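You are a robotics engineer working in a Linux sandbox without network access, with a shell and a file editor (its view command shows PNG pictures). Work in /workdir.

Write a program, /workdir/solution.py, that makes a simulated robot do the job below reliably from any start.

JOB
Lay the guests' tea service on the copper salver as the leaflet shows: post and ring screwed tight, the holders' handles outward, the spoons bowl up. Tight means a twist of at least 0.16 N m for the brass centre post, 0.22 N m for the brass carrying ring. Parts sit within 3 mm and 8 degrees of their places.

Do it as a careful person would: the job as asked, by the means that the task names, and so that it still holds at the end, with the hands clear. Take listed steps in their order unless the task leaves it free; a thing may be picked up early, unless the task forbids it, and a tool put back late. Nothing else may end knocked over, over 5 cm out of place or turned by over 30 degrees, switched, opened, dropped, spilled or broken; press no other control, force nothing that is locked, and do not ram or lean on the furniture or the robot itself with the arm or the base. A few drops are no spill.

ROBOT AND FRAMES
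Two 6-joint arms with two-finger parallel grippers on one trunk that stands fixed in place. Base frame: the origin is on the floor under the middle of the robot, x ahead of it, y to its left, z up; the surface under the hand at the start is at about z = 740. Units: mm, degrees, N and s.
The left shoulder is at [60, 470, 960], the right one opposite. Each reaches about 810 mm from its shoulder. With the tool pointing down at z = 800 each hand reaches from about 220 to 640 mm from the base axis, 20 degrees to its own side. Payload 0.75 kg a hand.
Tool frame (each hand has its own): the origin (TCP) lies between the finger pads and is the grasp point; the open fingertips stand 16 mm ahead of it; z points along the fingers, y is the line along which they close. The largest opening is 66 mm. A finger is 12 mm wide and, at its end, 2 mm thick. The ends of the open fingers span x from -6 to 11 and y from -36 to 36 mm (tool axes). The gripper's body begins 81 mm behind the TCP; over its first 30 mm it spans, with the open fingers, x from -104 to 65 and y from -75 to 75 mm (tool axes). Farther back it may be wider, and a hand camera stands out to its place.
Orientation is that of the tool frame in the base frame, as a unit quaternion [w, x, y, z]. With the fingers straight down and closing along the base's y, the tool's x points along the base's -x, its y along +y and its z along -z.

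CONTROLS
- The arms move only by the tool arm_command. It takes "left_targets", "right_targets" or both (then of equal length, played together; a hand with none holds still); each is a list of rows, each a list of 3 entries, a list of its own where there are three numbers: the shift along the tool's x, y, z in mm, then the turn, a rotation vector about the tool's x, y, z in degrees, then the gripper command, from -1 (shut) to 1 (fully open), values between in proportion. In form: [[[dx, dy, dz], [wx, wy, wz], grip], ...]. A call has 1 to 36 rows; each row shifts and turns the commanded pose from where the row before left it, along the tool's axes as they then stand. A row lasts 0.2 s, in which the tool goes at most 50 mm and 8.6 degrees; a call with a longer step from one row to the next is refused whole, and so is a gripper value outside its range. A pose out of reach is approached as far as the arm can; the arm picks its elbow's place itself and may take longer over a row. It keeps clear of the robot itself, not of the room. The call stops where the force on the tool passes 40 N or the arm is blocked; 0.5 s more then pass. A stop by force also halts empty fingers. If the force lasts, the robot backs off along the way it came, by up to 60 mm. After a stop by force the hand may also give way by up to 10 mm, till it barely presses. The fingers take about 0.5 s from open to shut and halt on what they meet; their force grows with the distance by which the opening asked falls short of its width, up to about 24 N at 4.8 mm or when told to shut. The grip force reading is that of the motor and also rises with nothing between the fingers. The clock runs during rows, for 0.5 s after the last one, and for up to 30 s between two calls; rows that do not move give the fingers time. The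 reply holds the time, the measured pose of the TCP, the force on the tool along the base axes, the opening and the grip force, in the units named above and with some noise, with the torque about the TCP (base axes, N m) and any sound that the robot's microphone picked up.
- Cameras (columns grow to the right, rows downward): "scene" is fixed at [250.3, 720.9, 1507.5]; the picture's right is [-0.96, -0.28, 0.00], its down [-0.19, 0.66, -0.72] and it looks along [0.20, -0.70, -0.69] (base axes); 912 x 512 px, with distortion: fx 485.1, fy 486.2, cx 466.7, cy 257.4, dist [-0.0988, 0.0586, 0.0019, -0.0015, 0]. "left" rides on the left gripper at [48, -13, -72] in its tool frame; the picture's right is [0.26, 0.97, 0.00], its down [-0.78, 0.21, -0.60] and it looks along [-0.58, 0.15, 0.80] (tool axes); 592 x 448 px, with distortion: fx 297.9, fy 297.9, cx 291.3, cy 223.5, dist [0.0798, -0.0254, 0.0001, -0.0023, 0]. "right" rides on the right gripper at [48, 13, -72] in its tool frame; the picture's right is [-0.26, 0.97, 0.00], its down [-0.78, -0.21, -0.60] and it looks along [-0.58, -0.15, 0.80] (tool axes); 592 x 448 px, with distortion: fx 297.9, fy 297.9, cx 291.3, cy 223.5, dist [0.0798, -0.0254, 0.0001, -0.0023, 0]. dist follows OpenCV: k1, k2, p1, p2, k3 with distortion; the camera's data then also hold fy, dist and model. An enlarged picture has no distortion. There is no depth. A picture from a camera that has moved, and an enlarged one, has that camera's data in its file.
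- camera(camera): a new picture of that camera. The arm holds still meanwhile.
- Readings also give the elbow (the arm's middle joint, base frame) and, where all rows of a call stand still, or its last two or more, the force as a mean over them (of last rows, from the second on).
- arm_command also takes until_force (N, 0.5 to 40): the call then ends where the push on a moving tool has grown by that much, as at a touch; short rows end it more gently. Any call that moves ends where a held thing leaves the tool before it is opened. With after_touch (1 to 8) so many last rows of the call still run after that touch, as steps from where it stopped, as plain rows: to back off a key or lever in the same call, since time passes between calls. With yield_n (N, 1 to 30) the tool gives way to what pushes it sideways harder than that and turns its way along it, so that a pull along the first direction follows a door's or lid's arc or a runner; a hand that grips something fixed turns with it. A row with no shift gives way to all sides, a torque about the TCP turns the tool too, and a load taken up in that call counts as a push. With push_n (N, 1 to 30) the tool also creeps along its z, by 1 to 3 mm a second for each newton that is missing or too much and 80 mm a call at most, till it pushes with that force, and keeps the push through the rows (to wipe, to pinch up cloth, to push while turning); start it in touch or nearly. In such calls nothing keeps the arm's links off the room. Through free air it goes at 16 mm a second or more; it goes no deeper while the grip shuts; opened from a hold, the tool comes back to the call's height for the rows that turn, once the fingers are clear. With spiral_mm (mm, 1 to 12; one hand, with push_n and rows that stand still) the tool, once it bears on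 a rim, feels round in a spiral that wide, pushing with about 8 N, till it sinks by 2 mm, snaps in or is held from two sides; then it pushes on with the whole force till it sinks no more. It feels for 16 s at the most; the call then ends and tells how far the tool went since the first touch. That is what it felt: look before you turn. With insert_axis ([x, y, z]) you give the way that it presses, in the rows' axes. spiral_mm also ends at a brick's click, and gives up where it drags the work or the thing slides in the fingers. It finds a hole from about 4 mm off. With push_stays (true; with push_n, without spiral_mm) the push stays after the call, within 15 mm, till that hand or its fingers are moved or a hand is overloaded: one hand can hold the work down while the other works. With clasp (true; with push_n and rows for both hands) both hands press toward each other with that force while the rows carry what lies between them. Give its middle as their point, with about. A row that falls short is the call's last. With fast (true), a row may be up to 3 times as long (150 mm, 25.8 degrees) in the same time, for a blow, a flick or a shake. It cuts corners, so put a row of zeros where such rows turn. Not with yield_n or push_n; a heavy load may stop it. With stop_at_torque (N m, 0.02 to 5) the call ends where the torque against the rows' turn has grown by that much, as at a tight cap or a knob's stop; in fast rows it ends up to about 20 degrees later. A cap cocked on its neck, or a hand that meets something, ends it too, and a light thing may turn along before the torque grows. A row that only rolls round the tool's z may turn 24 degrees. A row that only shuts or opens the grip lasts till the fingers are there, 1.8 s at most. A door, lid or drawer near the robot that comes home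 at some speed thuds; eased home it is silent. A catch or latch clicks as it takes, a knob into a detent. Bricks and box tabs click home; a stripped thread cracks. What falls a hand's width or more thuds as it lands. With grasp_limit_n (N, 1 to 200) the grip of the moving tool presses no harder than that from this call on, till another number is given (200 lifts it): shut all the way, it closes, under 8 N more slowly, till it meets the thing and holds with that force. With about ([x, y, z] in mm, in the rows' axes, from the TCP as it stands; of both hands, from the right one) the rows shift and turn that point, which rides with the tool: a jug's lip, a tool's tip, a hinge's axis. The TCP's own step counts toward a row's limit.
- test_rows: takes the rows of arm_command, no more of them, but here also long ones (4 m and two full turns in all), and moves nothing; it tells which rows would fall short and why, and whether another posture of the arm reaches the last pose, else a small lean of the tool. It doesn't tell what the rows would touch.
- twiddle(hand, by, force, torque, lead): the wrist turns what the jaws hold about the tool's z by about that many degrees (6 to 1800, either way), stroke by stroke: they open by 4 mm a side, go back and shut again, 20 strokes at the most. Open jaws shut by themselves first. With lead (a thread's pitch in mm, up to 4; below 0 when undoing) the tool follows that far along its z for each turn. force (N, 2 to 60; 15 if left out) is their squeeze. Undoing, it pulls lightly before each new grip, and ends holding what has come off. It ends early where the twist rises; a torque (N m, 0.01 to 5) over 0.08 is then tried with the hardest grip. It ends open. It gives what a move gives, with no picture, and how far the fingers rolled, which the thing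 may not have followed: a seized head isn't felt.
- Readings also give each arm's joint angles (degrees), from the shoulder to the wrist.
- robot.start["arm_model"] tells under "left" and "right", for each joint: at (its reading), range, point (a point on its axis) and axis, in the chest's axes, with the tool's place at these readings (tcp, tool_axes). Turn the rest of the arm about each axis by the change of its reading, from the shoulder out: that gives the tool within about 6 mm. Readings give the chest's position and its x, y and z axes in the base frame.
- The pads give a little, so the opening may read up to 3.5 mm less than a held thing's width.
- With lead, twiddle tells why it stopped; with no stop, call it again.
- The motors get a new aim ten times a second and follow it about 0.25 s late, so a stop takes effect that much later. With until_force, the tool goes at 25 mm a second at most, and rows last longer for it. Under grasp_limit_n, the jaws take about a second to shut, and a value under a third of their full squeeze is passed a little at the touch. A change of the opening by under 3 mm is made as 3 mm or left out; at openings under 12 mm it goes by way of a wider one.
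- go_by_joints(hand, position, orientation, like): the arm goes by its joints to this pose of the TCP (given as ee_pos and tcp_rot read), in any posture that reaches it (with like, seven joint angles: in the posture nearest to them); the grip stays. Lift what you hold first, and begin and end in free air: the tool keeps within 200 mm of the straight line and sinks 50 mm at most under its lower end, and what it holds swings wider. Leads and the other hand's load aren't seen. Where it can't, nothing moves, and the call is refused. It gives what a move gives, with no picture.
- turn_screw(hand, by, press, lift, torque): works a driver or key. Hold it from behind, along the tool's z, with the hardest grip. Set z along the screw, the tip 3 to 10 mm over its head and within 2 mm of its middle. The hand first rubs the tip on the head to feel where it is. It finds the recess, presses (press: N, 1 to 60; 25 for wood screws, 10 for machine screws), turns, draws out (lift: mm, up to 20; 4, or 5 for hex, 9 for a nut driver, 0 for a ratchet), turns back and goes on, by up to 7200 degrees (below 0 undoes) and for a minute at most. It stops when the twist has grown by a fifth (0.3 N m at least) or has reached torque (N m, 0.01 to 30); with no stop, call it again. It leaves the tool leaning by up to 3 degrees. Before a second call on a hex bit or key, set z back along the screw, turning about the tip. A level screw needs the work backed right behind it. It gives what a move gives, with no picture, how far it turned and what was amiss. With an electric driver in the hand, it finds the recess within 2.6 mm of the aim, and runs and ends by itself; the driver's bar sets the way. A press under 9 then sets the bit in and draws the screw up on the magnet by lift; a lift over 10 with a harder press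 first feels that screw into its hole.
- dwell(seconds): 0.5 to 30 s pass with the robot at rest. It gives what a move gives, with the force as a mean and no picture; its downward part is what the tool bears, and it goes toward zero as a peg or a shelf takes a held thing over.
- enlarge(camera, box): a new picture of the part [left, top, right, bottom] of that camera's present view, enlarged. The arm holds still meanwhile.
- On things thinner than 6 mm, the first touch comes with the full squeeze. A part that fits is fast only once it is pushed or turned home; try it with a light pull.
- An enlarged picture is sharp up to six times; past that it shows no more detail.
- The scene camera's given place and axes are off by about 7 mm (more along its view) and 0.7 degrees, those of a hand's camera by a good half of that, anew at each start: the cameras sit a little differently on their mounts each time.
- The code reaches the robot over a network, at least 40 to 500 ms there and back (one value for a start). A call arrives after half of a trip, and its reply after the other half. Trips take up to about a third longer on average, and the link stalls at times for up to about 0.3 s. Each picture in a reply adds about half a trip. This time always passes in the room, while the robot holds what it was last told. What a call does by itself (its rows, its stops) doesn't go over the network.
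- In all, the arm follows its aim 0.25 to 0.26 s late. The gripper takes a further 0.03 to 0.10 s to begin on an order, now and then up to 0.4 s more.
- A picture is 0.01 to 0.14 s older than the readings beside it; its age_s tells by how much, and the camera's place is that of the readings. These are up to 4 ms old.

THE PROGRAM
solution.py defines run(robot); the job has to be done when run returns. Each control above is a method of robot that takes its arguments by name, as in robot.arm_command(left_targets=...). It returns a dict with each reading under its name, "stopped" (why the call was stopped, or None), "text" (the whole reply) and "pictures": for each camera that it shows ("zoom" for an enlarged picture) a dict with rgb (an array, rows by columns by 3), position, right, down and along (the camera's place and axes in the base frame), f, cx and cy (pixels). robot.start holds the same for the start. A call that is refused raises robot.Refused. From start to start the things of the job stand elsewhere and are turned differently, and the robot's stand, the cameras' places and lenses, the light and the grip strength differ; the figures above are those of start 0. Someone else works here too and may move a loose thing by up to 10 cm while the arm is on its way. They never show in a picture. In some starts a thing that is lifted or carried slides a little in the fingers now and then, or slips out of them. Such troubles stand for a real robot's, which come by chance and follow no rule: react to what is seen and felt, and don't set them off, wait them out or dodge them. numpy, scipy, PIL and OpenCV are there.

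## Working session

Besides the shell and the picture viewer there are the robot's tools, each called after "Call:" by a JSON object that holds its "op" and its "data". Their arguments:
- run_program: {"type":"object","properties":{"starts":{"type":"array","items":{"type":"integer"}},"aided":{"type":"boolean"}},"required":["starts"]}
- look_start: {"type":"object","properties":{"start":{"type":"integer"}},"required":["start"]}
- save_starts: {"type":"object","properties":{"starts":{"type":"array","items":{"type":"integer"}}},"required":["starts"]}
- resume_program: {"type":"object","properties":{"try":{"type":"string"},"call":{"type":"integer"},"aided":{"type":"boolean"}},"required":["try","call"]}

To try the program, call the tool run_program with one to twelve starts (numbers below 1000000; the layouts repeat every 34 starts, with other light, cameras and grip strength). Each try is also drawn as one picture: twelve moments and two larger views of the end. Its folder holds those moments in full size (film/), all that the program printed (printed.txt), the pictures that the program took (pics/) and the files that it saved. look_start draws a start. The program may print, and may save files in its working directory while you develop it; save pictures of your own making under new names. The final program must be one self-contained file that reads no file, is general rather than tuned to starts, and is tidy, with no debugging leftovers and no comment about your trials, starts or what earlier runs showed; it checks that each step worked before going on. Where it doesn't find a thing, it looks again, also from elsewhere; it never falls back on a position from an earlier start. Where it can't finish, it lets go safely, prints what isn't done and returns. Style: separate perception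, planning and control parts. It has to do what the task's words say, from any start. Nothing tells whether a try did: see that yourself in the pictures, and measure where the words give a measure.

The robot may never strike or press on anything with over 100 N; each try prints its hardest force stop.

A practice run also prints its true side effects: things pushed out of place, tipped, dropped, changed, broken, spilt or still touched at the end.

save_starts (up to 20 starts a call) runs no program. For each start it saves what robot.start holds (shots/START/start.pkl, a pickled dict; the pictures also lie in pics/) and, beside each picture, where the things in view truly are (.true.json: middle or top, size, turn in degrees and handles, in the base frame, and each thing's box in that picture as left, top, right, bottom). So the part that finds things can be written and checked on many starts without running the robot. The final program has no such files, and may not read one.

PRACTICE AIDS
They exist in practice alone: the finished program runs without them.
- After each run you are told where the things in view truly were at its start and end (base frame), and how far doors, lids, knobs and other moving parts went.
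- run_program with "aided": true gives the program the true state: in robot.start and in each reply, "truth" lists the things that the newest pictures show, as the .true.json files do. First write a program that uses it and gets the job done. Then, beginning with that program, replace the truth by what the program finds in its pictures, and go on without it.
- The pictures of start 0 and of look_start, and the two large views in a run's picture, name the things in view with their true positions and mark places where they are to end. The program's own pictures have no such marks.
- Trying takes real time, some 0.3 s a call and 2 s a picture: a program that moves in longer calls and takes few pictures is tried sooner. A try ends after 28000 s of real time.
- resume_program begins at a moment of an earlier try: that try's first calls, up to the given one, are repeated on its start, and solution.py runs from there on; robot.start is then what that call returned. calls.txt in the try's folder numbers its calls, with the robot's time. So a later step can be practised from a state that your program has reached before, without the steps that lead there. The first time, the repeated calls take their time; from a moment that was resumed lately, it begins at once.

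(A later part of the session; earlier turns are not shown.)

```bash
cd /workdir; cat src/c_perception.py
```

```text
# ======================================================================================================================
# Perception
# ======================================================================================================================

RANDOM = np.random.default_rng(0)
DIRECTIONS = 8          # edge directions that the response maps tell apart
TEMPLATE_SIZE = 64


class View:
    """One undistorted picture of a hand's camera. `mount` and `camera` are filled in by the calibration."""

    def __init__(self, hand, picture, joints, opening):
        self.hand, self.joints, self.opening = hand, joints, opening
        self.focal, self.centre = float(picture["f"]), np.array([picture["cx"], picture["cy"]], np.float32)
        self.size = np.array(picture["rgb"].shape[1::-1])
        image = cv2.GaussianBlur(picture["rgb"].astype(np.float32), (0, 0), 0.6)
        red, green, blue = cv2.split(image)
        total = red + green + blue + 40
        self.features = cv2.merge([np.sqrt(total / 3 - 5) * 0.094, (blue - red) / total * 1.5, (green - red) / total * 2.5])
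        self.mount = self.camera = self.maps = None

    @property
    def tool(self):
        return self.camera @ inverse(self.mount)

    def project(self, points):
        return self.focal * points[..., :2] / np.maximum(points[..., 2:], 1) + self.centre

    def sees(self, points):
        """Whether points of the camera's frame are in the picture and not behind a finger."""
        pixels = self.project(points)
        seen = (points[:, 2] > 20) & np.all((pixels > 5) & (pixels < self.size - 6), 1)
        seen[seen] = ~fingers_hide(carry(self.mount, points[seen]), self.mount[:3, 3], self.opening, 0.9)
        return seen

    def visible_edges(self, shape, pose, others=(), pixels_apart=4.0):
        """The edge samples in view of a shape at a pose in the camera's frame, behind others (shape, pose)."""
        eye = inverse(pose)[:3, 3]
        samples = shape.edges(eye, pixels_apart * norm(eye - shape.centre) / self.focal)
        samples = samples[self.sees(carry(pose, samples[:, :3]))]
        for other, other_pose in others:
            back = inverse(other_pose)
            samples = samples[~other.hides(carry(back @ pose, samples[:, :3]), back[:3, 3])]
        return samples

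    def nearest_edges(self, pixels, along, spread):
        """For each pixel, how far across its direction the most likely edge lies, and how clear that edge is."""
        across = np.column_stack([along[:, 1], -along[:, 0]])
        reach = np.ceil(2.5 * spread) + 2
        offsets = np.arange(-reach, reach + 0.1, 0.5)
        taps = (pixels[:, None, None] + offsets[:, None, None] * across[:, None, None]
                + np.array([-1.5, 0, 1.5])[:, None] * along[:, None, None]).reshape(len(pixels), -1, 2)
        profile = cv2.remap(self.features, taps.astype(np.float32), None, cv2.INTER_LINEAR,
                            borderMode=cv2.BORDER_REPLICATE).reshape(len(pixels), -1, 3, 3).mean(2)
        slope, offsets = norm(profile[:, 2:] - profile[:, :-2]), offsets[2:-2]
        before, here, after = slope[:, :-2], slope[:, 1:-1], slope[:, 2:]
        merit = ((here >= after) & (here > before)) * here / (here + 0.06) * np.exp(-0.5 * (offsets / spread) ** 2)
        best = np.arange(len(pixels)), merit.argmax(1)
        before, here, after = before[best], here[best], after[best]
        distance = offsets[best[1]] + 0.25 * (before - after) / np.minimum(before - 2 * here + after, -1e-9)
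        found = merit[best] > 0
        return np.where(found, distance, 0), found * here ** 2 / (here ** 2 + 0.04 ** 2)

    def misfit(self, samples, pose, spread):
        """Each sample's distance to its edge in the picture, the edge's clarity and the distance's rate of change."""
        points, tangents = carry(pose, samples[:, :3]), samples[:, 3:6] @ pose[:3, :3].T
        slant = points[:, :2] / points[:, 2:]
        along = unit(tangents[:, :2] - slant * tangents[:, 2:])
        distance, clarity = self.nearest_edges(self.project(points), along, spread)
        rate = np.column_stack([along[:, 1], -along[:, 0], along[:, 0] * slant[:, 1] - along[:, 1] * slant[:, 0]])
        rate = (rate * self.focal / points[:, 2:]) @ pose[:3, :3]
        return distance, clarity, np.hstack([rate, np.cross(samples[:, :3], rate)])

    def response_maps(self):
        """For each direction, how much more than by chance an edge runs near each pixel; zero on the fingers."""
        if self.maps is None:
            gx, gy = (cv2.Sobel(self.features, cv2.CV_32F, dx, 1 - dx) / 8 for dx in (1, 0))
            xx, yy, xy = (cv2.GaussianBlur(product.sum(2), (0, 0), 0.9) for product in (gx * gx, gy * gy, gx * gy))
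            power, angle = np.hypot(xx - yy, 2 * xy), np.arctan2(2 * xy, xx - yy)
            strength = power / (power + 0.015 ** 2) * power / (xx + yy + 1e-9)
            maps = np.array([cv2.GaussianBlur(cv2.dilate(strength * np.maximum(-np.cos(angle - double), 0) ** 2,
                                                         np.ones((3, 3))), (0, 0), 1.3) for double in circle(DIRECTIONS)])
            maps -= 0.15 + 0.6 * cv2.blur(maps.mean(0), (15, 15))
            columns, rows = np.meshgrid(*(np.linspace(0, size - 1, size // 6) for size in self.size))
            rays = np.column_stack([(np.column_stack([columns.ravel(), rows.ravel()]) - self.centre) / self.focal,
                                    np.ones(rows.size)])
            clear = self.sees(300 * rays).reshape(rows.shape) if self.mount is not None else np.ones(rows.shape)
            self.maps = maps * (cv2.resize(clear.astype(np.float32), tuple(self.size.tolist())) > 0.9)
            self.maps[:, [0, -1]] = self.maps[:, :, [0, -1]] = 0
        return self.maps

    def response(self, samples, poses):
        """The mean response of edge samples (one set, or a set for each pose) at poses in the camera's frame."""
        samples, poses = samples.astype(np.float32, copy=False), poses.astype(np.float32)
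        points = poses[:, :3, :3] @ np.swapaxes(samples[..., :3], -1, -2) + poses[:, :3, 3:]
        tangents = poses[:, :3, :3] @ np.swapaxes(samples[..., 3:6], -1, -2)
        depth = np.maximum(points[:, 2], 1)
        x, y = points[:, 0] / depth, points[:, 1] / depth
        angle = np.arctan2(tangents[:, 1] - y * tangents[:, 2], tangents[:, 0] - x * tangents[:, 2])
        width, height = self.size.tolist()
        index = ((angle * (DIRECTIONS / np.pi) + (DIRECTIONS + 0.5)).astype(np.int32) % DIRECTIONS * height
                 + np.clip(y * self.focal + (self.centre[1] + 0.5), 0, height - 1).astype(np.int32)) * width
        index += np.clip(x * self.focal + (self.centre[0] + 0.5), 0, width - 1).astype(np.int32)
        return np.sum(self.response_maps().ravel()[index] * samples[..., 6], 1) / samples[..., 6].sum(-1)


def fit(edges_at, poses_of, start, mean, information, spreads):
    """Gauss-Newton on the distances between modelled and pictured edges, with a normal prior on the parameters.

    poses_of(parameters) lists poses in a camera's frame; edges_at(poses) lists the view and the edge samples of each.
    Returns the parameters, their information matrix, and for each pose the weights of matched and of visible samples.
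    """
    state, nudges = start.copy(), np.vstack([np.zeros(len(start)), 1e-5 * np.eye(len(start))])
    for spread in spreads:
        terms = edges_at(poses_of(state))
        for _ in range(2):
            total, pull, matches = information.copy(), information @ (mean - state), []
            for (view, samples), poses in zip(terms, poses_of(state + nudges)):
                if len(samples) < 4:
                    matches.append((0.0, 0.0))
                    continue
                distance, clarity, rate = view.misfit(samples, poses[0], spread)
                weight = samples[:, 6] * clarity / (1 + (distance / (0.8 * spread)) ** 2) ** 2
                weight *= min(1, 130 / (weight.sum() + 1e-9)) / spread ** 2
                rate = rate @ to_step(inverse(poses[0]) @ poses[1:]).T / 1e-5
                total += rate.T @ (rate * weight[:, None])
                pull += rate.T @ (weight * distance)
                matches.append((samples[:, 6] @ (clarity * (np.abs(distance) < 1)), samples[:, 6].sum()))
            state = state + np.linalg.solve(total, pull)
    return state, total, np.array(matches)


def support(matches):
    """The share of the visible edge samples that lie on edges of the pictures; low where few are visible."""
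    matched, visible = np.reshape(matches, (-1, 2)).sum(0)
    return matched / (visible + 4)


def explore(score, mean, spread, count, keep):
    """A random search about the mean, which then narrows; returns the best few parameter sets."""
    trials = mean + np.vstack([np.zeros(len(mean)), RANDOM.normal(size=(count, len(mean))) @ spread.T])
    best = trials[np.argsort(-np.concatenate([score(part) for part in np.array_split(trials, count // 5000 + 1)]))[:16]]
    for scale in (0.3, 0.15, 0.07, 0.03):
        trials = best[:, None] + scale * RANDOM.normal(size=(len(best), 40, len(mean))) @ spread.T
        trials[:, 0] = best
        scores = score(trials.reshape(-1, len(mean))).reshape(len(best), -1)
        best = trials[np.arange(len(best)), scores.argmax(1)]
    return best[np.argsort(-scores.max(1))[:keep]]


def thinned(samples, count):
    return samples[np.linspace(0, len(samples) - 1, count).astype(int)]


class Calibration:
    """A Kalman filter over both arms' joint offsets, give and camera mounts, and the places of mat and salver."""

    ARM = {"left": 0, "right": 16}
    ARM_SPREAD = np.r_[np.array([1.5, 1, 1.5, 3, 1.5, 3.5]) * DEG, np.array([0.15, 0.3, 0.7, 0.7]) * DEG,
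                       4, 4, 4, np.full(3, 0.5 * DEG)]
    VIEW_SPREAD = np.r_[0.7, 0.7, 0.7, np.full(3, 0.13 * DEG)]      # what is left unexplained in a single view

    def __init__(self):
        self.state = np.r_[np.zeros(32), 460, 120, 0, 0, 0, 0]
        self.covariance = np.diag(np.r_[self.ARM_SPREAD, self.ARM_SPREAD, 70, 80, 3 * DEG, 0.5, 0.5, 0.3 * DEG] ** 2)

    def joint_errors(self, hand, joints, state=None):
        """By how much the true joint angles exceed the readings."""
        own = (self.state if state is None else state)[..., self.ARM[hand]:]
        errors = own[..., :6] + 0 * joints
        errors[..., 1:5] += own[..., 6:10] * weight_torques(hand, joints)[..., 1:5]
        return errors

    def mount(self, hand, state=None):
        return CAMERA_MOUNT[hand] @ to_pose((self.state if state is None else state)[..., self.ARM[hand]:][..., 10:16])

    def mat(self, state=None):
        state = self.state if state is None else state
        return shift(state[..., 32], state[..., 33], MAT_Z) @ turn(Z, state[..., 34])

    def salver(self, state=None):
        state = self.state if state is None else state
        return self.mat(state) @ shift(state[..., 35], state[..., 36]) @ turn(Z, state[..., 37])

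    def camera(self, view, state):
        tool = tool_pose(view.hand, view.joints + self.joint_errors(view.hand, view.joints, state))
        return tool @ self.mount(view.hand, state) @ to_pose(state[..., 38:])

    def loosen_salver(self, distance):
        self.covariance[35:, 35:] += np.diag([distance, distance, distance / 60]) ** 2

    def fit_mount(self, view):
        """Finds where the camera sits on the hand, from the outline of the open, empty fingers."""
        outline = thinned(fingers_shape(view.opening).rims[:, [0, 1, 2, 3, 4, 5, 13]], 130)

        def poses_of(state):
            return [inverse(self.mount(view.hand, state))]

        start, = explore(lambda states: view.response(outline, poses_of(states)[0]), self.state,
                         1.2 * np.linalg.cholesky(self.covariance), 4000, 1)
        state, information, matches = fit(lambda poses: [(view, outline)], poses_of, start, self.state,
                                          np.linalg.inv(self.covariance), (3, 2, 1, 1))
        view.maps = None
        if support(matches) > 0.6:
            self.state, self.covariance = state, np.linalg.inv(information)
        return support(matches) > 0.6

    def locate(self, view, things, held=None):
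        """Finds the view's camera from the salver and the mat, and learns from it. Returns whether they were seen."""
        mean = np.r_[self.state, np.zeros(6)]
        covariance = np.diag(np.r_[np.zeros(38), self.VIEW_SPREAD ** 2])
        covariance[:38, :38] = self.covariance
        view.mount, view.camera = self.mount(view.hand), self.camera(view, mean)

        def poses_of(state):
            back = inverse(self.camera(view, state))
            return [back @ self.salver(state), back @ self.mat(state)]

        def edges_at(poses):
            others = [(thing.kind.shape, poses[1] @ inverse(self.mat()) @ thing.pose) for thing in things]
            others += [(held[0].shape, inverse(view.mount) @ held[1])] if held else []
            return [(view, view.visible_edges(SALVER, poses[0], others, 7)),
                    (view, view.visible_edges(MAT, poses[1], others + [(SALVER, poses[0])], 7))]

        spread = np.linalg.cholesky(covariance)
        guesses = poses_of(mean + RANDOM.normal(size=(60, 44)) @ spread.T)[0]
        ahead = carry(inverse(poses_of(mean)[0]), [0, 0, 200.0])
        doubt = norm(view.project(carry(guesses, ahead)).std(0))
        starts = [mean]
        if doubt > 4:
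            eye = inverse(poses_of(mean)[0])[:3, 3]
            outlines = [thinned(shape.edges(eye, 4), count) for shape, count in ((SALVER, 70), (MAT, 60))]
            starts = explore(lambda states: sum(map(view.response, outlines, poses_of(states))), mean, 1.2 * spread,
                             int(np.clip(10 * doubt ** 2, 2000, 40000)), 3)
        spreads = (4, 3, 2, 1.4, 1) if doubt > 4 else (3, 1.7, 1)
        state, information, matches = max((fit(edges_at, poses_of, start, mean, np.linalg.inv(covariance), spreads)
                                           for start in starts), key=lambda result: support(result[2]))
        if support(matches) < 0.42 or matches[:, 0].sum() < (100 if doubt > 4 else 10):
            return False
        self.state, self.covariance = state[:38], np.linalg.inv(information)[:38, :38]
        view.mount, view.camera = self.mount(view.hand), self.camera(view, state)
        return True


class Thing:
    """A part that has been found. `place` names where on the salver it sits, once it does."""

    def __init__(self, kind, pose):
        self.kind, self.pose, self.place = kind, pose, None

    @property
    def middle(self):
        return carry(self.pose, self.kind.shape.centre)


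class World:
    """What is known of the table."""

    def __init__(self):
        self.calibration, self.things = Calibration(), []

    def of_kind(self, kind):
        return [thing for thing in self.things if thing.kind is kind]

    def others(self, thing):
        return [other for other in self.things if other is not thing]

    def beyond_mat(self, points):
        """How far points lie outside the mat along its x and y; negative inside."""
        local = carry(inverse(self.calibration.mat()), points)[..., :2]
        return np.maximum(MAT_EXTENT[0] - local, local - MAT_EXTENT[1])

    def level(self, points):
        """The height of the table, the mat or the salver's floor under the points."""
        on_salver = norm(points[..., :2] - self.calibration.salver()[:2, 3]) < SALVER_RADIUS
        return np.where(self.beyond_mat(points).max(-1) < 0, MAT_Z + SALVER_FLOOR * on_salver, TABLE_Z)

    def occluders(self, view, thing=None):
        back = inverse(view.camera)
        return ([(other.kind.shape, back @ other.pose) for other in self.others(thing)]
                + [(SALVER, back @ self.calibration.salver()), (MAT, back @ self.calibration.mat())])


def fit_thing(world, views, kind, pose, spread, thing=None, search=0, axes=np.eye(4)):
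    """Fits a thing's pose to the views. `spread` is the doubt about its shift and turn, along the given axes.

    With `search`, so many random poses are tried first. Returns the pose and the matches.
    """
    frame = axes.copy()
    frame[:3, 3] = carry(pose, kind.shape.centre)
    backs, others = [inverse(view.camera) for view in views], [world.occluders(view, thing) for view in views]

    def moved(state):
        return frame @ to_pose(state) @ (inverse(frame) @ pose)

    def poses_of(state):
        return [back @ moved(state) for back in backs]

    def edges_at(poses):
        return [(view, view.visible_edges(kind.shape, seen, hiding)) for view, seen, hiding in zip(views, poses, others)]

    zero, spread = np.zeros(6), np.array(spread, float)
    starts = [zero]
    if search:
        outlines = [thinned(kind.shape.edges(inverse(seen)[:3, 3], 2), TEMPLATE_SIZE) for seen in poses_of(zero)]
        starts += list(explore(lambda states: sum(map(View.response, views, outlines, poses_of(states))), zero,
                               np.diag(spread), search, 2))
    state, _, matches = max((fit(edges_at, poses_of, start, zero, np.diag(spread ** -2), (3, 2, 1.3, 1))
                             for start in starts),
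                            key=lambda result: support(result[2]) - 0.004 * np.sum((result[0] / spread) ** 2))
    return moved(state), matches


def templates(kind, eyes):
    """Sets of edge samples of the kind for viewpoints in its own frame, from a table by direction."""
    towards = unit(eyes - kind.shape.centre)
    keys = (np.round(np.arccos(np.clip(towards[:, 2], -1, 1)) / (10 * DEG)).astype(int) * 24
            + np.round(np.arctan2(towards[:, 1], towards[:, 0]) / (15 * DEG)).astype(int) % 24)
    present, index = np.unique(keys, return_inverse=True)
    for key in set(present.tolist()) - set(kind.templates):
        eye = carry(turn(Z, key % 24 * 15 * DEG) @ turn(Y, key // 24 * 10 * DEG), 300 * UP) + kind.shape.centre
        samples = kind.shape.edges(eye, EDGE_SPACING)
        share = np.cumsum(samples[:, 6]) / samples[:, 6].sum()
        kind.templates[key] = samples[np.searchsorted(share, (np.arange(TEMPLATE_SIZE) + 0.5) / TEMPLATE_SIZE)]
        kind.templates[key][:, 6] = 1
    return np.array([kind.templates[key] for key in present.tolist()], np.float32), index


def evidence(views, kind, poses, stride=1):
    """How well the views bear out the kind at each of the poses, from every stride-th sample of its templates."""
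    total, middles = np.zeros(len(poses)), carry(poses, kind.shape.centre)
    for view in views:
        back = inverse(view.camera)
        ahead = carry(back, middles)
        pixels = view.project(ahead)
        chosen = np.flatnonzero((ahead[:, 2] > 40) & (norm(ahead) < 480) & np.all((pixels > 0) & (pixels < view.size), 1))
        for part in np.array_split(chosen, len(chosen) // 8000 + 1) if len(chosen) else ():
            eyes = np.einsum("nji,nj->ni", poses[part, :3, :3], view.camera[:3, 3] - poses[part, :3, 3])
            table, index = templates(kind, eyes)
            total[part] += view.response(table[:, ::stride][index], back @ poses[part]) * np.minimum(1, 300 / norm(ahead[part]))
    return total


def rest_turns(kind, lean):
    """The orientations in which a thing of the kind may rest with that lean."""
    if lean % 180 == 0:
        return turn(Z, circle(12)[:6] if kind.period == np.pi else np.zeros(1)) @ turn(X, lean * DEG)
    spins = (np.pi / 2 + np.array([-0.9, 0.9]) * np.pi / 2) if kind is HOLDER else np.zeros(1)
    heading, spin = grid(circle(30), spins)
    return turn(Z, heading) @ turn(X, lean * DEG) @ turn(Z, spin)


def stood(kind, turns, spots, levels):
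    """Poses with the given orientations, their middles over the spots and their lowest points at the levels."""
    middle, lowest = carry(turns, kind.shape.centre), carry(turns, kind.hull)[..., 2].min(-1)
    return shift(spots[:, 0, None] - middle[:, 0], spots[:, 1, None] - middle[:, 1], levels[:, None] - lowest) @ turns


def rest_poses(world, kind, lean, spots):
    """The poses in which a loose thing may rest over the spots, also propped on the mat's edge."""
    turns = rest_turns(kind, lean)
    poses = [stood(kind, turns, spots, world.level(spots))]
    beyond, mat = world.beyond_mat(spots), world.calibration.mat()
    outward = np.sign(carry(inverse(mat), spots)[:, :2])
    for axis, side, prop in itertools.product((X, Y), (-1, 1), (12 * DEG, 24 * DEG)):
        near = spots[(np.abs(beyond[:, axis] - 12) < 22) & (beyond[:, 1 - axis] < 15) & (outward[:, axis] == side)]
        tipped = turned_about(np.zeros(3), np.cross(UP, mat[:3, axis] * side) * prop) @ turns
        poses.append(stood(kind, tipped, near, np.full(len(near), TABLE_Z)))
    return np.concatenate([group.reshape(-1, 4, 4) for group in poses])


def settled(world, kind, pose):
    """The pose set exactly into a rest on flat ground if it is close to one, else None."""
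    lean = min(kind.rests, key=lambda rest: abs(rest * DEG - tilt_of(pose))) * DEG
    middle = carry(pose, kind.shape.centre)
    rest = turned_about(middle, unit(np.cross(UP, pose[:3, 2])) * (lean - tilt_of(pose))) @ pose
    points = carry(rest, kind.hull)
    gaps = points[:, 2] - world.level(points)
    flat = np.ptp(world.level(np.vstack([points[gaps < gaps.min() + 0.5].mean(0), middle]))) == 0
    return shift(z=-gaps.min()) @ rest if flat and abs(lean - tilt_of(pose)) < 5 * DEG and abs(gaps.min()) < 4 else None


LOOSE_SPREAD = (4, 4, 3, 6 * DEG, 6 * DEG, 12 * DEG)
RESTING_SPREAD = (4, 4, 0.8, 1 * DEG, 1 * DEG, 12 * DEG)
FOUND = 0.5             # the least support with which a thing counts as seen


def refine(world, views, kind, pose, thing=None, search=300):
    """Fits a loose thing near the pose, as resting flat if the views allow it. Returns the pose and its matches."""
    views = [view for view in views if norm(view.camera[:3, 3] - pose[:3, 3]) < 520
             and view.sees(carry(inverse(view.camera) @ pose, kind.skin[::10])).mean() > 0.15]
    if not views:
        return pose, np.zeros((1, 2))
    if kind is HOLDER and tilt_of(pose) < 40 * DEG and search:
        spun = pose @ turn(Z, circle(72))
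        pose = spun[sum(view.response(HANDLE_EDGES, inverse(view.camera) @ spun) for view in views).argmax()]
    pose, matches = fit_thing(world, views, kind, pose, LOOSE_SPREAD, thing, search)
    rest = settled(world, kind, pose)
    if rest is not None:
        rest, rest_matches = fit_thing(world, views, kind, rest, RESTING_SPREAD, thing)
        if support(rest_matches) > support(matches) - 0.06:
            return rest, rest_matches
    return pose, matches


def overlaps(kind, pose, thing):
    """Whether a thing of the kind at the pose would take up another one's room."""
    inner = kind.shape.centre + 0.7 * (kind.skin[::4] - kind.shape.centre)
    points = carry(inverse(thing.pose) @ pose, inner)
    return np.mean(np.all(points @ thing.kind.faces[:, :3].T + thing.kind.faces[:, 3] < 0, 1)) > 0.12


def busy_spots(world, views, low, high, step=4.0):
    """The spots of a region of the mat's frame that no view shows to be bare and that some view shows at all."""
    x, y = grid(np.arange(low[0], high[0], step), np.arange(low[1], high[1], step))
    spots = carry(world.calibration.mat(), np.column_stack([x, y, np.full(len(x), 8.0)]))
    bare, shown = np.zeros(len(spots), bool), np.zeros(len(spots), bool)
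    for view in views:
        maps, ahead = view.response_maps(), carry(inverse(view.camera), spots)
        to_edge = cv2.distanceTransform(((maps.max(0) < 0.3) & (maps[0] != 0)).astype(np.uint8), cv2.DIST_L2, 3)
        column, row = np.clip(view.project(ahead), 0, view.size - 1).astype(int).T
        seen = (maps[0, row, column] != 0) & (ahead[:, 2] > 40) & (norm(ahead) < 480)
        bare |= seen & (to_edge[row, column] * ahead[:, 2] / view.focal > 30)
        shown |= seen
    return spots[shown & ~bare]


def detect(world, views, kind, lean, spots):
    """Adds to the world the things of the kind with that lean which the views show, while some are missing."""
    for thing in world.things:
        if thing.place is None and thing.kind is not SPOON:
            spots = spots[norm(spots[:, :2] - thing.middle[:2]) > 0.75 * thing.kind.hull[:, 1].max() + 4]
    if not len(spots) or len(world.of_kind(kind)) >= kind.count:
        return
    poses = rest_poses(world, kind, lean, spots)
    poses = poses[np.argsort(-evidence(views, kind, poses, 6))[:max(3000, len(poses) // 40)]]
    scores = evidence(views, kind, poses)
    candidates = []
    for _ in range(kind.count - len(world.of_kind(kind)) + 3):
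        if not len(poses) or scores.max() < 0.15:
            break
        pose = poses[scores.argmax()]
        apart = norm(carry(poses, kind.shape.centre) - carry(pose, kind.shape.centre)) > 14
        poses, scores = poses[apart], scores[apart]
        candidates.append(refine(world, views, kind, pose))
    for pose, matches in sorted(candidates, key=lambda candidate: -support(candidate[1])):
        if (support(matches) > FOUND and matches[:, 0].sum() > 25 and len(world.of_kind(kind)) < kind.count
                and not any(overlaps(kind, pose, thing) for thing in world.things)):
            world.things.append(Thing(kind, pose))


def fit_spoon(world, views, socket, thing=None):
    """Fits a spoon that stands in a stand or a tube, however it is turned. Returns the pose and its matches."""
    lean, heading, spin = grid(np.array([0, 4 * DEG]), circle(6), circle(24)[:12])
    poses = socket @ turn(Z, heading) @ turn(X, lean) @ turn(Z, spin - heading)
    return fit_thing(world, views, SPOON, poses[evidence(views, SPOON, poses).argmax()],
                     (2, 2, 1, 2.5 * DEG, 2.5 * DEG, 10 * DEG), thing, 300)
```

```bash
cd /workdir; cat src/d_planning.py
```

```text
# ======================================================================================================================
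# Planning
# ======================================================================================================================

JOINT_LOW = np.array([-130, -95, 19, -110, 14, -166]) * DEG
JOINT_HIGH = np.array([130, 69, 166, 110, 121, 166]) * DEG
JOINT_EASE = np.array([10, 6, 22, 50, 18, 20]) * DEG       # nearer than this to a limit, a posture is less welcome
LONGEST_SPAN, EASY_SPAN = 604.0, 596.0                      # from the shoulder to the wrist
CARRY_HEIGHT = 852.0                                        # over all loose things but the post, wherever they may be
HOVER = 12.0                                                # over the rim that a thing is put into
RELAY_COST = 4.0                                            # of setting a thing down and taking it anew


def strain(joints):
    """A cost that grows towards the limits of the joints; infinite beyond them."""
    room = np.minimum(joints - JOINT_LOW, JOINT_HIGH - joints)
    return np.where(np.all(room > 0, -1), np.sum(np.maximum(1 - room / JOINT_EASE, 0) ** 2, -1), np.inf)


def within_reach(hand, tools, point=np.zeros(3), span=LONGEST_SPAN):
    """The tool pose(s), leaned about a point of the tool as far as the arm's length demands, and those leans."""
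    pivot = carry(tools, point)
    to_wrist, to_shoulder = wrist_of(tools) - pivot, SHOULDER[hand] - pivot
    a, b = norm(to_wrist), norm(to_shoulder)
    lean = np.maximum(np.arccos(np.clip(np.sum(to_wrist * to_shoulder, -1) / (a * b), -1, 1))
                      - np.arccos(np.clip((a * a + b * b - span ** 2) / (2 * a * b), -1, 1)), 0)
    return turned_about(pivot, unit(np.cross(to_wrist, to_shoulder)) * lean[..., None]) @ tools, lean


def between(start, end, count):
    """Poses along the straight way from one pose to another, both included."""
    share = np.linspace(0, 1, count)[:, None]
    poses = start @ to_pose(share * to_step(inverse(start) @ end))
    poses[:, :3, 3] = start[:3, 3] + share * (end[:3, 3] - start[:3, 3])
    return poses


class Clutter:
    """All that the arm has to keep clear of: a height map grown by several margins, and the column on the salver.

    The column's dish overhangs, so it is kept as a table of distances by radius and height instead.
    """

    STEP, LOW, SIZE = 2.5, np.array([0.0, -700.0]), np.array([400, 640])
    MARGINS = (2.5, 5, 7.5, 10, 15)
    FINGER_COSTS = np.array([np.inf, 2, 0.8, 0.3, 0.1, 0])          # by the number of margins that are kept
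    BODY_COSTS = np.array([np.inf, np.inf, 3, 1.2, 0.4, 0])

    def __init__(self, world, without=None, unseen=0.0):
        mat, salver = world.calibration.mat(), world.calibration.salver()
        column = [thing for thing in world.others(without) if thing.place is not None and thing.kind in (POST, DISH, RING)]
        self.axis, free = salver[:3, 3].astype(np.float32), np.ones((64, 220), np.uint8)
        for thing in column:
            free[self.column_cells(carry(thing.pose, thing.kind.fine_skin))] = 0
        self.column = cv2.distanceTransform(free, cv2.DIST_L2, 5)
        cells = np.column_stack(grid(*(low + self.STEP * np.arange(size) for low, size in zip(self.LOW, self.SIZE)), [0]))
        tops = np.maximum(self.surroundings(world, cells), unseen)
        points = np.vstack([carry(salver, SALVER_SKIN), carry(mat, MAT_SKIN)] + [
            carry(thing.pose, thing.kind.skin) for thing in world.others(without) if thing not in column])
        np.maximum.at(tops, self.cells(points), points[:, 2])
        tops, ground = (layer.reshape(self.SIZE).astype(np.float32) for layer in (tops, world.level(cells)))
        self.maps = []
        for margin in self.MARGINS:
            disc = cv2.getStructuringElement(cv2.MORPH_ELLIPSE, (2 * int(margin / self.STEP) + 1,) * 2)
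            self.maps.append(np.maximum(cv2.dilate(tops, disc) + margin, cv2.dilate(ground, disc) + 0.3 * margin).ravel())

    @staticmethod
    def surroundings(world, cells):
        """The heights of the robot's own stand, of the leaflet, and of what else may stand behind the mat."""
        back = inverse(world.calibration.mat())
        x, y, _ = carry(back, cells).T
        beside = [points[:, 1].min() - 12 for points in (carry(back @ thing.pose, thing.kind.hull) for thing in world.things)
                  if points[:, 0].max() > LEAFLET_FOOT and points[:, 1].min() > 100]
        leaflet = (x > LEAFLET_FOOT) & (y > LEAFLET_SPAN[0]) & (y < min(beside + [LEAFLET_SPAN[1]]))
        return np.max([np.where(leaflet, np.minimum(TABLE_Z + 2.5 * (x - LEAFLET_FOOT), 1020), 0),
                       np.where((x > LEAFLET_FOOT - 15) & (y <= LEAFLET_SPAN[0] - 100), TABLE_Z + 50, 0),
                       np.where(cells[:, 0] < 178, 838, 0)]
                      + [np.where(norm(cells[:, :2] - shoulder[:2]) < 95, 1030, 0) for shoulder in SHOULDER.values()], 0)

    def cells(self, points):
        i, j = (np.clip((points[..., axis] - np.float32(self.LOW[axis])) * np.float32(1 / self.STEP) + np.float32(0.5),
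                        0, int(self.SIZE[axis]) - 1).astype(np.int32) for axis in (X, Y))
        return i * int(self.SIZE[1]) + j

    def column_cells(self, points):
        x, y, z = (points[..., axis] - self.axis[axis] for axis in (X, Y, Z))
        return np.minimum(np.sqrt(x * x + y * y) + 0.5, 63).astype(np.int32), np.clip(z + 0.5, 0, 219).astype(np.int32)

    def margins_kept(self, points, sag=0.0):
        """For each set of points, how many of the margins all of them keep."""
        cells, heights = self.cells(points), points[..., 2] - np.float32(sag)
        kept, live = np.full(len(points), len(self.maps)), np.arange(len(points))
        for heightmap in self.maps[::-1]:
            live = live[np.any(heights[live] < heightmap[cells[live]], 1)]
            kept[live] -= 1
        gap = self.column[self.column_cells(points[kept > 0])].min(1, initial=99)
        kept[kept > 0] = np.minimum(kept[kept > 0], np.searchsorted(self.MARGINS, gap - 1))
        return kept

    def room(self, hand, joints, openings, load=np.zeros((0, 3)), stride=1):
        """The margins that the fingers and their load keep, and those that the rest of the arm keeps."""
        frames = joint_frames(hand, joints)
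        tools = frames[-1].astype(np.float32)
        finger, kept = FINGER_SKIN[::stride].astype(np.float32), []
        for side in (1, -1):
            moved = tools @ shift(y=side * np.broadcast_to(openings, len(tools)) / 2).astype(np.float32)
            kept.append(self.margins_kept(carry(moved, finger * np.float32([1, side, 1]))))
        kept.append(self.margins_kept(carry(tools, load.astype(np.float32))))
        body = np.concatenate([carry(tools, BODY_SKIN[hand][::stride].astype(np.float32)),
                               carry(frames[3].astype(np.float32), FOREARM_SKIN[::stride].astype(np.float32))], 1)
        return np.min(kept, 0), self.margins_kept(body, 3.0)

    def cost(self, hand, joints, openings):
        costs = np.zeros(len(joints))
        for stride in (13, 1):
            live = np.isfinite(costs)
            fingers, body = self.room(hand, joints[live], openings[live], stride=stride)
            costs[live] = self.FINGER_COSTS[fingers] + self.BODY_COSTS[body]
        return costs


class Grasp:
    """One or many ways to hold a thing: the tool's pose in the thing's frame, and what goes with it.

    The fingers come from `back` behind it with that `opening`, and close to the `width`.
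    """

    def __init__(self, pose, width, opening, back, cost):
        self.pose, self.width, self.opening, self.back, self.cost = map(np.asarray, (pose, width, opening, back, cost))

    def __getitem__(self, index):
        return Grasp(self.pose[index], self.width[index], self.opening[index], self.back[index], self.cost[index])

    @property
    def coaxial(self):
        """Whether the tool's axis is the thing's, as it has to be for screwing."""
        point, along = self.pose[..., :3, 3], self.pose[..., :3, 2]
        return (along[..., 2] < -np.cos(6 * DEG)) & (norm(point[..., :2] + 4 * along[..., :2]) < 2.5)


def pinch(points, opening):
    """How wide the fingers stand when they have closed on points of the tool's frame, and where their middle is."""
    low, high, face = (np.interp(-points[:, 2], -FINGER_SECTIONS[:, 0], FINGER_SECTIONS[:, i]) for i in (1, 2, 3))
    caught = (points[:, 2] < FINGERTIP) & (points[:, 0] > low) & (points[:, 0] < high) & (np.abs(points[:, 1]) < opening / 2 + face)
    one, other = (np.max(side * points[caught, 1] - face[caught], initial=-opening) for side in (1, -1))
    return one + other, (one - other) / 2


def touches(kind, pose, opening, margin):
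    """Whether the gripper at a pose in the thing's frame comes within the margin of the thing."""
    points = carry(inverse(pose), kind.skin).astype(np.float32)
    near = on_finger(points[(np.abs(points[:, 0]) < 32) & (points[:, 2] < FINGERTIP + 3)], opening)
    return (FINGER.contains(near[near[:, 1] > -3], margin).any()
            or any(body.contains(points[points[:, 2] < -62], 6).any() for body in GRIPPER_BODY.values()))


@functools.cache
def grasps_of(kind):
    """The grasps in which only the pads touch a thing of the kind; for a round one, those with one heading."""
    pitches = np.r_[np.arange(-45, 46, 5), 52, 60, 68, 76, np.arange(90, 271, 18), -76, -68, -60, -52] * DEG
    rows = []
    for site in kind.sites:
        opening = site.opening
        nearby = kind.fine_skin[norm(kind.fine_skin - site.point) < opening / 2 + 35]
        for heading, pitch in itertools.product(site.headings, pitches):
            poses = (shift(*site.point) @ turn(Z, heading - np.pi / 2) @ shift(np.arange(-6, 7, 2) if site.slack else [0])
                     @ turn(Y, np.pi + pitch) @ shift(-site.aside, 0, site.depth - FINGERTIP))
            (width, middle), pose = min(((pinch(carry(inverse(pose), nearby), opening), pose) for pose in poses),
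                                        key=lambda option: option[0][0])
            pose = pose @ shift(y=middle * (site.slack > 0))
            if width < site.width + site.slack + 0.5 and not any(touches(kind, pose @ shift(z=-gap), opening, 1.5) for gap in (0, 25)):
                back = max(40, FINGERTIP + 15 - carry(inverse(pose), kind.hull)[:, 2].min())
                rows.append((pose, max(width, site.width), opening, back, site.hold + site.swivel * abs(wrap(pitch))))
    return Grasp(*zip(*rows))


def handling_costs(clutter, hand, poses, grasps, depth):
    """The cost of taking a thing from each of the poses, or of leaving it there, with each of the grasps.

    `depth` is how far the thing has to move straight up or down there.
    """
    tools = poses[:, None] @ grasps.pose
    costs = np.where(tools[..., 2, 2] < -0.15, 0.3 * (1 + tools[..., 2, 2]) + 2 * np.abs(tools[..., 2, 1]), np.inf)
    live = np.nonzero(np.isfinite(costs))
    costs[live] += strain(joints_for(hand, within_reach(hand, tools[live])[0]))
    for share_back, rise, most_lean in ((0, 0, 2), (0, depth, 3), (0, depth + HOVER, 5), (0.5, 0, 4), (1, 0, 8)):
        live = np.nonzero(np.isfinite(costs))
        for part in np.array_split(np.arange(len(live[0])), len(live[0]) // 500 + 1):
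            index = live[0][part], live[1][part]
            station, lean = within_reach(hand, shift(z=rise) @ tools[index] @ shift(z=-share_back * grasps.back[index[1]]))
            joints = joints_for(hand, station)
            cost = np.where(lean < most_lean * DEG, 0.2 * strain(joints) + lean / (most_lean * DEG), np.inf)
            fine = np.isfinite(cost)
            if (rise != depth or not rise) and fine.any():
                cost[fine] += (0.4 if share_back or rise else 1) * clutter.cost(hand, joints[fine], grasps.opening[index[1]][fine])
            costs[index] += cost
    return costs


class Place:
    """Where a thing may be put: its pose, the turns about its axis that will do, with their costs, and its depth.

    A thing with a `foot` of some radius may be let go slightly tipped, and then settles by itself.
    """

    def __init__(self, pose, depth=0.0, spins=(0.0,), spin_costs=0.0, name=None, threaded=False, foot=0.0):
        self.pose, self.depth, self.name, self.threaded, self.foot = pose, depth, name, threaded, foot
        self.poses, self.pose_costs = pose @ turn(Z, spins), np.broadcast_to(spin_costs, len(spins))

    def allow_tipping(self):
        tips = shift(z=self.foot * np.sin(TIP)) @ turn(Z, circle(6)) @ turn(X, TIP) @ turn(Z, -circle(6))
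        self.poses = np.vstack([self.poses, *(self.pose @ tips[:, None] @ inverse(self.pose) @ self.poses)])
        self.pose_costs, self.foot = np.concatenate([self.pose_costs] + 6 * [self.pose_costs + 1.0]), 0.0

    def costs(self, clutter, hand, grasps):
        costs = handling_costs(clutter, hand, self.poses, grasps, self.depth) + self.pose_costs[:, None]
        return costs + np.where(grasps.coaxial, 40 * (np.pi - tilt_of(grasps.pose)), np.inf) if self.threaded else costs


TIP = 5 * DEG
FEET = {HOLDER: 20.0, GLASS: 17.5, LID: 29.0}
ANY_SPIN = circle(24)
DEPTHS = {POST: 10.0, DISH: 42.0, RING: 8.0, HOLDER: 7.0, GLASS: 22.0, LID: 6.0, SPOON: 40.0}


def places_for(world, kind):
    """The places of a kind on the salver, from the hardest to reach to the easiest."""
    salver = world.calibration.salver()
    poses = salver @ {POST: shift(z=[12]), DISH: shift(z=[94]), RING: shift(z=[128]), HOLDER: SEATS,
                      GLASS: SEATS @ shift(z=12.5), LID: SEATS @ shift(z=92.6), SPOON: TUBES}[kind]
    below = {GLASS: HOLDER, LID: GLASS}.get(kind)
    for thing in world.of_kind(below):
        if thing.place is not None:
            poses[thing.place, :2, 3] = carry(thing.pose, below.height * UP)[:2]
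    spins = np.zeros(1) if kind is HOLDER else circle(24 if kind.period else 48)
    spin_costs = 0.8 * np.abs(wrap(spins - SPOON_SPIN, np.pi)) * (kind is SPOON)
    places = [Place(pose, DEPTHS[kind], spins, spin_costs, name, kind in (POST, RING), FEET.get(kind, 0.0))
              for name, pose in enumerate(poses)]
    shoulders = [SHOULDER["right"]] if kind is SPOON else SHOULDER.values()
    return sorted(places, key=lambda place: -min(norm(place.pose[:2, 3] - shoulder[:2]) for shoulder in shoulders))


def on_salver(world, thing):
    return norm(thing.middle[:2] - world.calibration.salver()[:2, 3]) < SALVER_RADIUS


def origin_of(world, thing):
    """The place that a thing is to be taken from. An upright spoon turns a little to suit the fingers."""
    kind, upright = thing.kind, tilt_of(thing.pose) < 20 * DEG
    if kind is SPOON and upright:
        spins = np.arange(-75, 91, 15) * DEG
        return Place(thing.pose, DEPTHS[kind], spins, 1.5 * spins ** 2)
    return Place(thing.pose, DEPTHS[kind] * on_salver(world, thing), (0.0,) if kind.period else ANY_SPIN)


def stopovers(world, thing, lean=0):
    """Free places where the thing may be set down to be taken anew, those first that both hands reach."""
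    kind, mat, salver = thing.kind, world.calibration.mat(), world.calibration.salver()
    others = np.vstack([carry(other.pose, other.kind.hull) for other in world.others(thing)] + [carry(mat, MAT_SKIN)])
    if kind is SPOON:
        return [Place(pose, DEPTHS[kind], ANY_SPIN) for pose in np.vstack([salver @ TUBES, mat @ STANDS])
                if all(norm(other.pose[:2, 3] - pose[:2, 3]) > 12 for other in world.of_kind(kind))]
    radius = norm(kind.hull[:, :2]).max() if lean == 0 else kind.shape.radius
    spots = carry(mat, np.column_stack(grid(*(np.arange(low + radius + 4, high - radius - 4, 12)
                                              for low, high in MAT_EXTENT.T), [0])))
    free = np.minimum(cKDTree(others[:, :2]).query(spots[:, :2])[0], norm(spots[:, :2] - salver[:2, 3]) - SALVER_RADIUS)
    farthest = np.max([norm(spots[:, :2] - shoulder[:2]) for shoulder in SHOULDER.values()], 0)
    order = np.argsort(farthest - 3 * np.minimum(free - radius, 45))
    chosen = []
    for spot in spots[order[free[order] > radius + 10]]:
        if len(chosen) < 12 and all(norm(spot - other) > 50 for other in chosen):
            chosen.append(spot)
    if lean:
        return [Place(pose, 0.0, (0.0,) if kind.period else ANY_SPIN) for spot in chosen[:4]
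                for pose in stood(kind, rest_turns(kind, lean), spot[None], spot[None, 2])[0, ::5]]
    return [Place(shift(*spot), 0.0, circle(12) if kind.period else ANY_SPIN) for spot in chosen]


class Transfer:
    """A plan to take a thing with one hand and put it down; `via` is the place, if that isn't yet its own."""

    def __init__(self, cost, thing=None, hand=None, via=None, grasp_costs=None):
        self.cost, self.thing, self.hand, self.via, self.grasp_costs = cost, thing, hand, via, grasp_costs


def plan_transfer(world, things, place, penalties):
    """The best way to bring one of the things to the place, or at least nearer to it; None if there is none.

    `penalties` maps a thing and a hand to the cost of each grasp that earlier failures add.
    """
    kind = things[0].kind
    grasps, clutters = grasps_of(kind), {thing: Clutter(world, thing) for thing in things}
    taking = {(thing, hand): origin_of(world, thing).costs(clutters[thing], hand, grasps).min(0) + grasps.cost
              + penalties.get((thing, hand), 0) for thing in things for hand in SIDE}
    ease = {thing: min(taking[thing, hand].min() for hand in SIDE) for thing in things}
    things = sorted((thing for thing in things if np.isfinite(ease[thing])), key=ease.get)
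    if not things:
        return None
    if kind is SPOON:
        # A spoon in a tube bars the way to the stands behind it, so the awkward ones go first.
        things = [max(things, key=lambda thing: ease[thing] + 99 * on_salver(world, thing))]
    clutter = clutters[things[0]] if len(things) == 1 else Clutter(world)
    leaving = {hand: place.costs(clutter, hand, grasps).min(0) for hand in SIDE}
    if place.foot and min((costs + grasps.cost).min() for costs in leaving.values()) > 2.5:
        place.allow_tipping()
        leaving = {hand: place.costs(clutter, hand, grasps).min(0) for hand in SIDE}
    best = min((Transfer((taking[thing, hand] + leaving[hand]).min(), thing, hand, None, leaving[hand])
                for thing in things for hand in SIDE), key=lambda plan: plan.cost)
    for thing in things:
        if ease[thing] + RELAY_COST > best.cost:
            break
        for via in stopovers(world, thing):
            there = {hand: via.costs(clutters[thing], hand, grasps) for hand in SIDE}
            if not kind.period:
                there = {hand: costs.min(0, keepdims=True) for hand, costs in there.items()}
            onward = np.min([(there[hand] + leaving[hand] + grasps.cost).min(1) for hand in SIDE], 0)
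            for hand in SIDE:
                totals = (there[hand] + taking[thing, hand]).min(1) + onward + RELAY_COST
                if totals.min() < best.cost:
                    spin = totals.argmin()
                    stop = Place(via.poses[spin], via.depth) if kind.period else via
                    best = Transfer(totals.min(), thing, hand, stop, there[hand][spin])
            if best.cost < 2 * RELAY_COST:
                return best
    if np.isfinite(best.cost):
        return best
    return plan_righting(world, things, taking, clutters)


def plan_righting(world, things, taking, clutters):
    """A transfer that leaves one of the things upright, or else lying so that it can be set upright; or None."""
    best, grasps = Transfer(np.inf), grasps_of(things[0].kind)
    from_the_top = np.where(tilt_of(grasps.pose) > 117 * DEG, grasps.cost, np.inf)
    for thing in things:
        for lean in (lean for lean in thing.kind.rests if lean * DEG < tilt_of(thing.pose) + 10 * DEG and lean < 110):
            for via in stopovers(world, thing, lean):
                if norm(via.pose[:2, 3] - thing.pose[:2, 3]) < 30 and not lean or best.cost < lean / 10:
                    continue
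                there = {hand: via.costs(clutters[thing], hand, grasps).min(0) for hand in SIDE}
                onward = min((costs + from_the_top).min() for costs in there.values()) + lean / 10
                best = min([best] + [Transfer((there[hand] + taking[thing, hand]).min() + onward, thing, hand, via, there[hand])
                                     for hand in SIDE], key=lambda plan: plan.cost)
    return best if np.isfinite(best.cost) else None


def plan_grip(world, plan, penalty, near=None):
    """The grasp for a transfer and the tool's pose for it, if need be near a given one; None if there is none."""
    origin, grasps = origin_of(world, plan.thing), grasps_of(plan.thing.kind)
    costs = origin.costs(Clutter(world, plan.thing), plan.hand, grasps) + grasps.cost + plan.grasp_costs + penalty
    tools = origin.poses[:, None] @ grasps.pose
    if near is not None:
        costs += 4 * norm(to_step(inverse(near) @ tools)[..., 3:]) + 0.02 * norm(tools[..., :3, 3] - near[:3, 3])
    spin, index = np.unravel_index(costs.argmin(), costs.shape)
    return (index, tools[spin, index]) if np.isfinite(costs.min()) else None


def plan_release(clutter, hand, grasp, places, near=None):
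    """The first of the places that a held thing can be put in, and its pose there; None if there is none."""
    for place in places:
        costs = place.costs(clutter, hand, grasp[None])[:, 0]
        if near is not None:
            costs += 4 * norm(to_step(inverse(near) @ place.poses @ grasp.pose)[..., 3:])
        if np.isfinite(costs.min()):
            return place, place.poses[costs.argmin()]
    return None


def rising(hand, joints, lift):
    """The joint angles along a straight lift; the tool leans where the arm would be too short."""
    start = tool_pose(hand, joints)
    span = np.linspace(max(norm(wrist_of(start) - SHOULDER[hand]), EASY_SPAN), EASY_SPAN, 12)
    tools = within_reach(hand, shift(*np.linspace(np.zeros(3), lift, 12).T) @ start, span=span)[0]
    way = np.unwrap(np.vstack([joints, joints_for(hand, tools)[1:]]), axis=0)
    way = way[:np.argmax(np.r_[np.isnan(way).any(1), True])]
    return np.clip(way, np.minimum(JOINT_LOW, joints), np.maximum(JOINT_HIGH, joints))


def plan_route(clutter, hand, start, goal, opening, load=np.zeros((0, 3)), lowest=CARRY_HEIGHT):
    """Legs of joint angles from start to goal: up, across and down, as low as is free; None if no height is."""
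    def kept(leg):
        return np.minimum(*clutter.room(hand, leg, opening, load))

    def way_up(joints, height):
        tool = tool_pose(hand, joints)
        rise = max(0, height - carry(tool, np.vstack([[0, opening / 2, FINGERTIP], [0, -opening / 2, FINGERTIP], load]))[:, 2].min())
        drifts = np.zeros(2), 0.3 * unit(tool[:2, 3] - clutter.axis[:2]), -0.6 * tool[:2, 2]
        ways = [rising(hand, joints, rise * np.r_[drift, 1]) for drift in drifts]
        way, margins = max(((way, kept(way)) for way in ways), key=lambda option: (option[1].min(), option[1].mean()))
        return way if margins.min() >= min(margins[0], 3) else None

    for height in np.arange(lowest, 1130, 22):
        up, down = way_up(start, height), way_up(goal, height)
        if up is not None and down is not None:
            across = np.linspace(up[-1], down[-1], int(np.abs(down[-1] - up[-1]).max() / (1.5 * DEG)) + 3)
            if kept(across).min() == len(clutter.MARGINS):
                return [up, across, down[::-1]]
    return None


SIGHT_SPAN, SIGHT_CELLS = np.array([0.88, 0.66]), 41        # the tangents of half the cameras' angles of view


@functools.cache
def sight_of(hand):
    """Which directions of a hand's camera the open fingers leave free."""
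    rays = np.column_stack(grid(*(np.linspace(-span, span, SIGHT_CELLS) for span in SIGHT_SPAN), [1]))
    hidden = fingers_hide(carry(CAMERA_MOUNT[hand], 300 * rays), CAMERA_MOUNT[hand][:3, 3], FULL_OPENING, 5)
    return np.pad(~hidden.reshape(SIGHT_CELLS, SIGHT_CELLS)[1:-1, 1:-1], 1)


def coverage(hand, cameras, spots):
    """How well, from 0 to 1, a camera at each of the poses shows what stands at each of the spots."""
    shown = 1
    for height in (0, 45):
        ahead = carry(inverse(cameras), spots + height * UP)
        slant = ahead[..., :2] / np.maximum(ahead[..., 2:], 1) / SIGHT_SPAN
        index = np.round((np.clip(slant, -1, 1) + 1) * (SIGHT_CELLS - 1) / 2).astype(int)
        shown = shown * sight_of(hand)[index[..., 0], index[..., 1]]
    distance = norm(spots - cameras[..., None, :3, 3])
    steepness = (cameras[..., None, 2, 3] - spots[:, 2]) / distance
    return shown * np.clip((450 - distance) / 170, 0, 1) * np.clip((steepness - 0.45) / 0.25, 0, 1)


def plan_look(clutter, hand, joints, spots, needs, earlier=(), distances=(220, 340)):
    """The posture whose picture does most for the spots' needs, and its gain.

    It keeps away from the places of the earlier views' cameras.
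    """
    count = 5000
    targets = spots[RANDOM.choice(len(spots), count, p=needs / needs.sum())]
    azimuth, spin, slant, distance = RANDOM.uniform([0, 0, 0, distances[0]], [2 * np.pi, 2 * np.pi, 0.8, distances[1]],
                                                    (count, 4)).T
    cameras = (shift(*targets.T) @ turn(Z, azimuth) @ turn(Y, np.pi + slant) @ turn(Z, spin) @ shift(z=-distance)
               @ turn(X, -20 * DEG))
    postures = joints_for(hand, cameras @ inverse(CAMERA_MOUNT[hand]))
    live = np.flatnonzero(strain(postures) < 0.5)[:600]
    live = live[np.minimum(*clutter.room(hand, postures[live], FULL_OPENING)) == len(clutter.MARGINS)]
    if not len(live):
        return None, 0.0
    gains = coverage(hand, cameras[live], spots) @ needs
    merits = gains * (1 - 0.05 * np.abs(postures[live] - joints).max(1))
    for view in earlier:
        merits *= np.clip(norm(cameras[live, :3, 3] - view.camera[:3, 3]) / 120, 0.3, 1)
    return postures[live[merits.argmax()]], gains[merits.argmax()]
```

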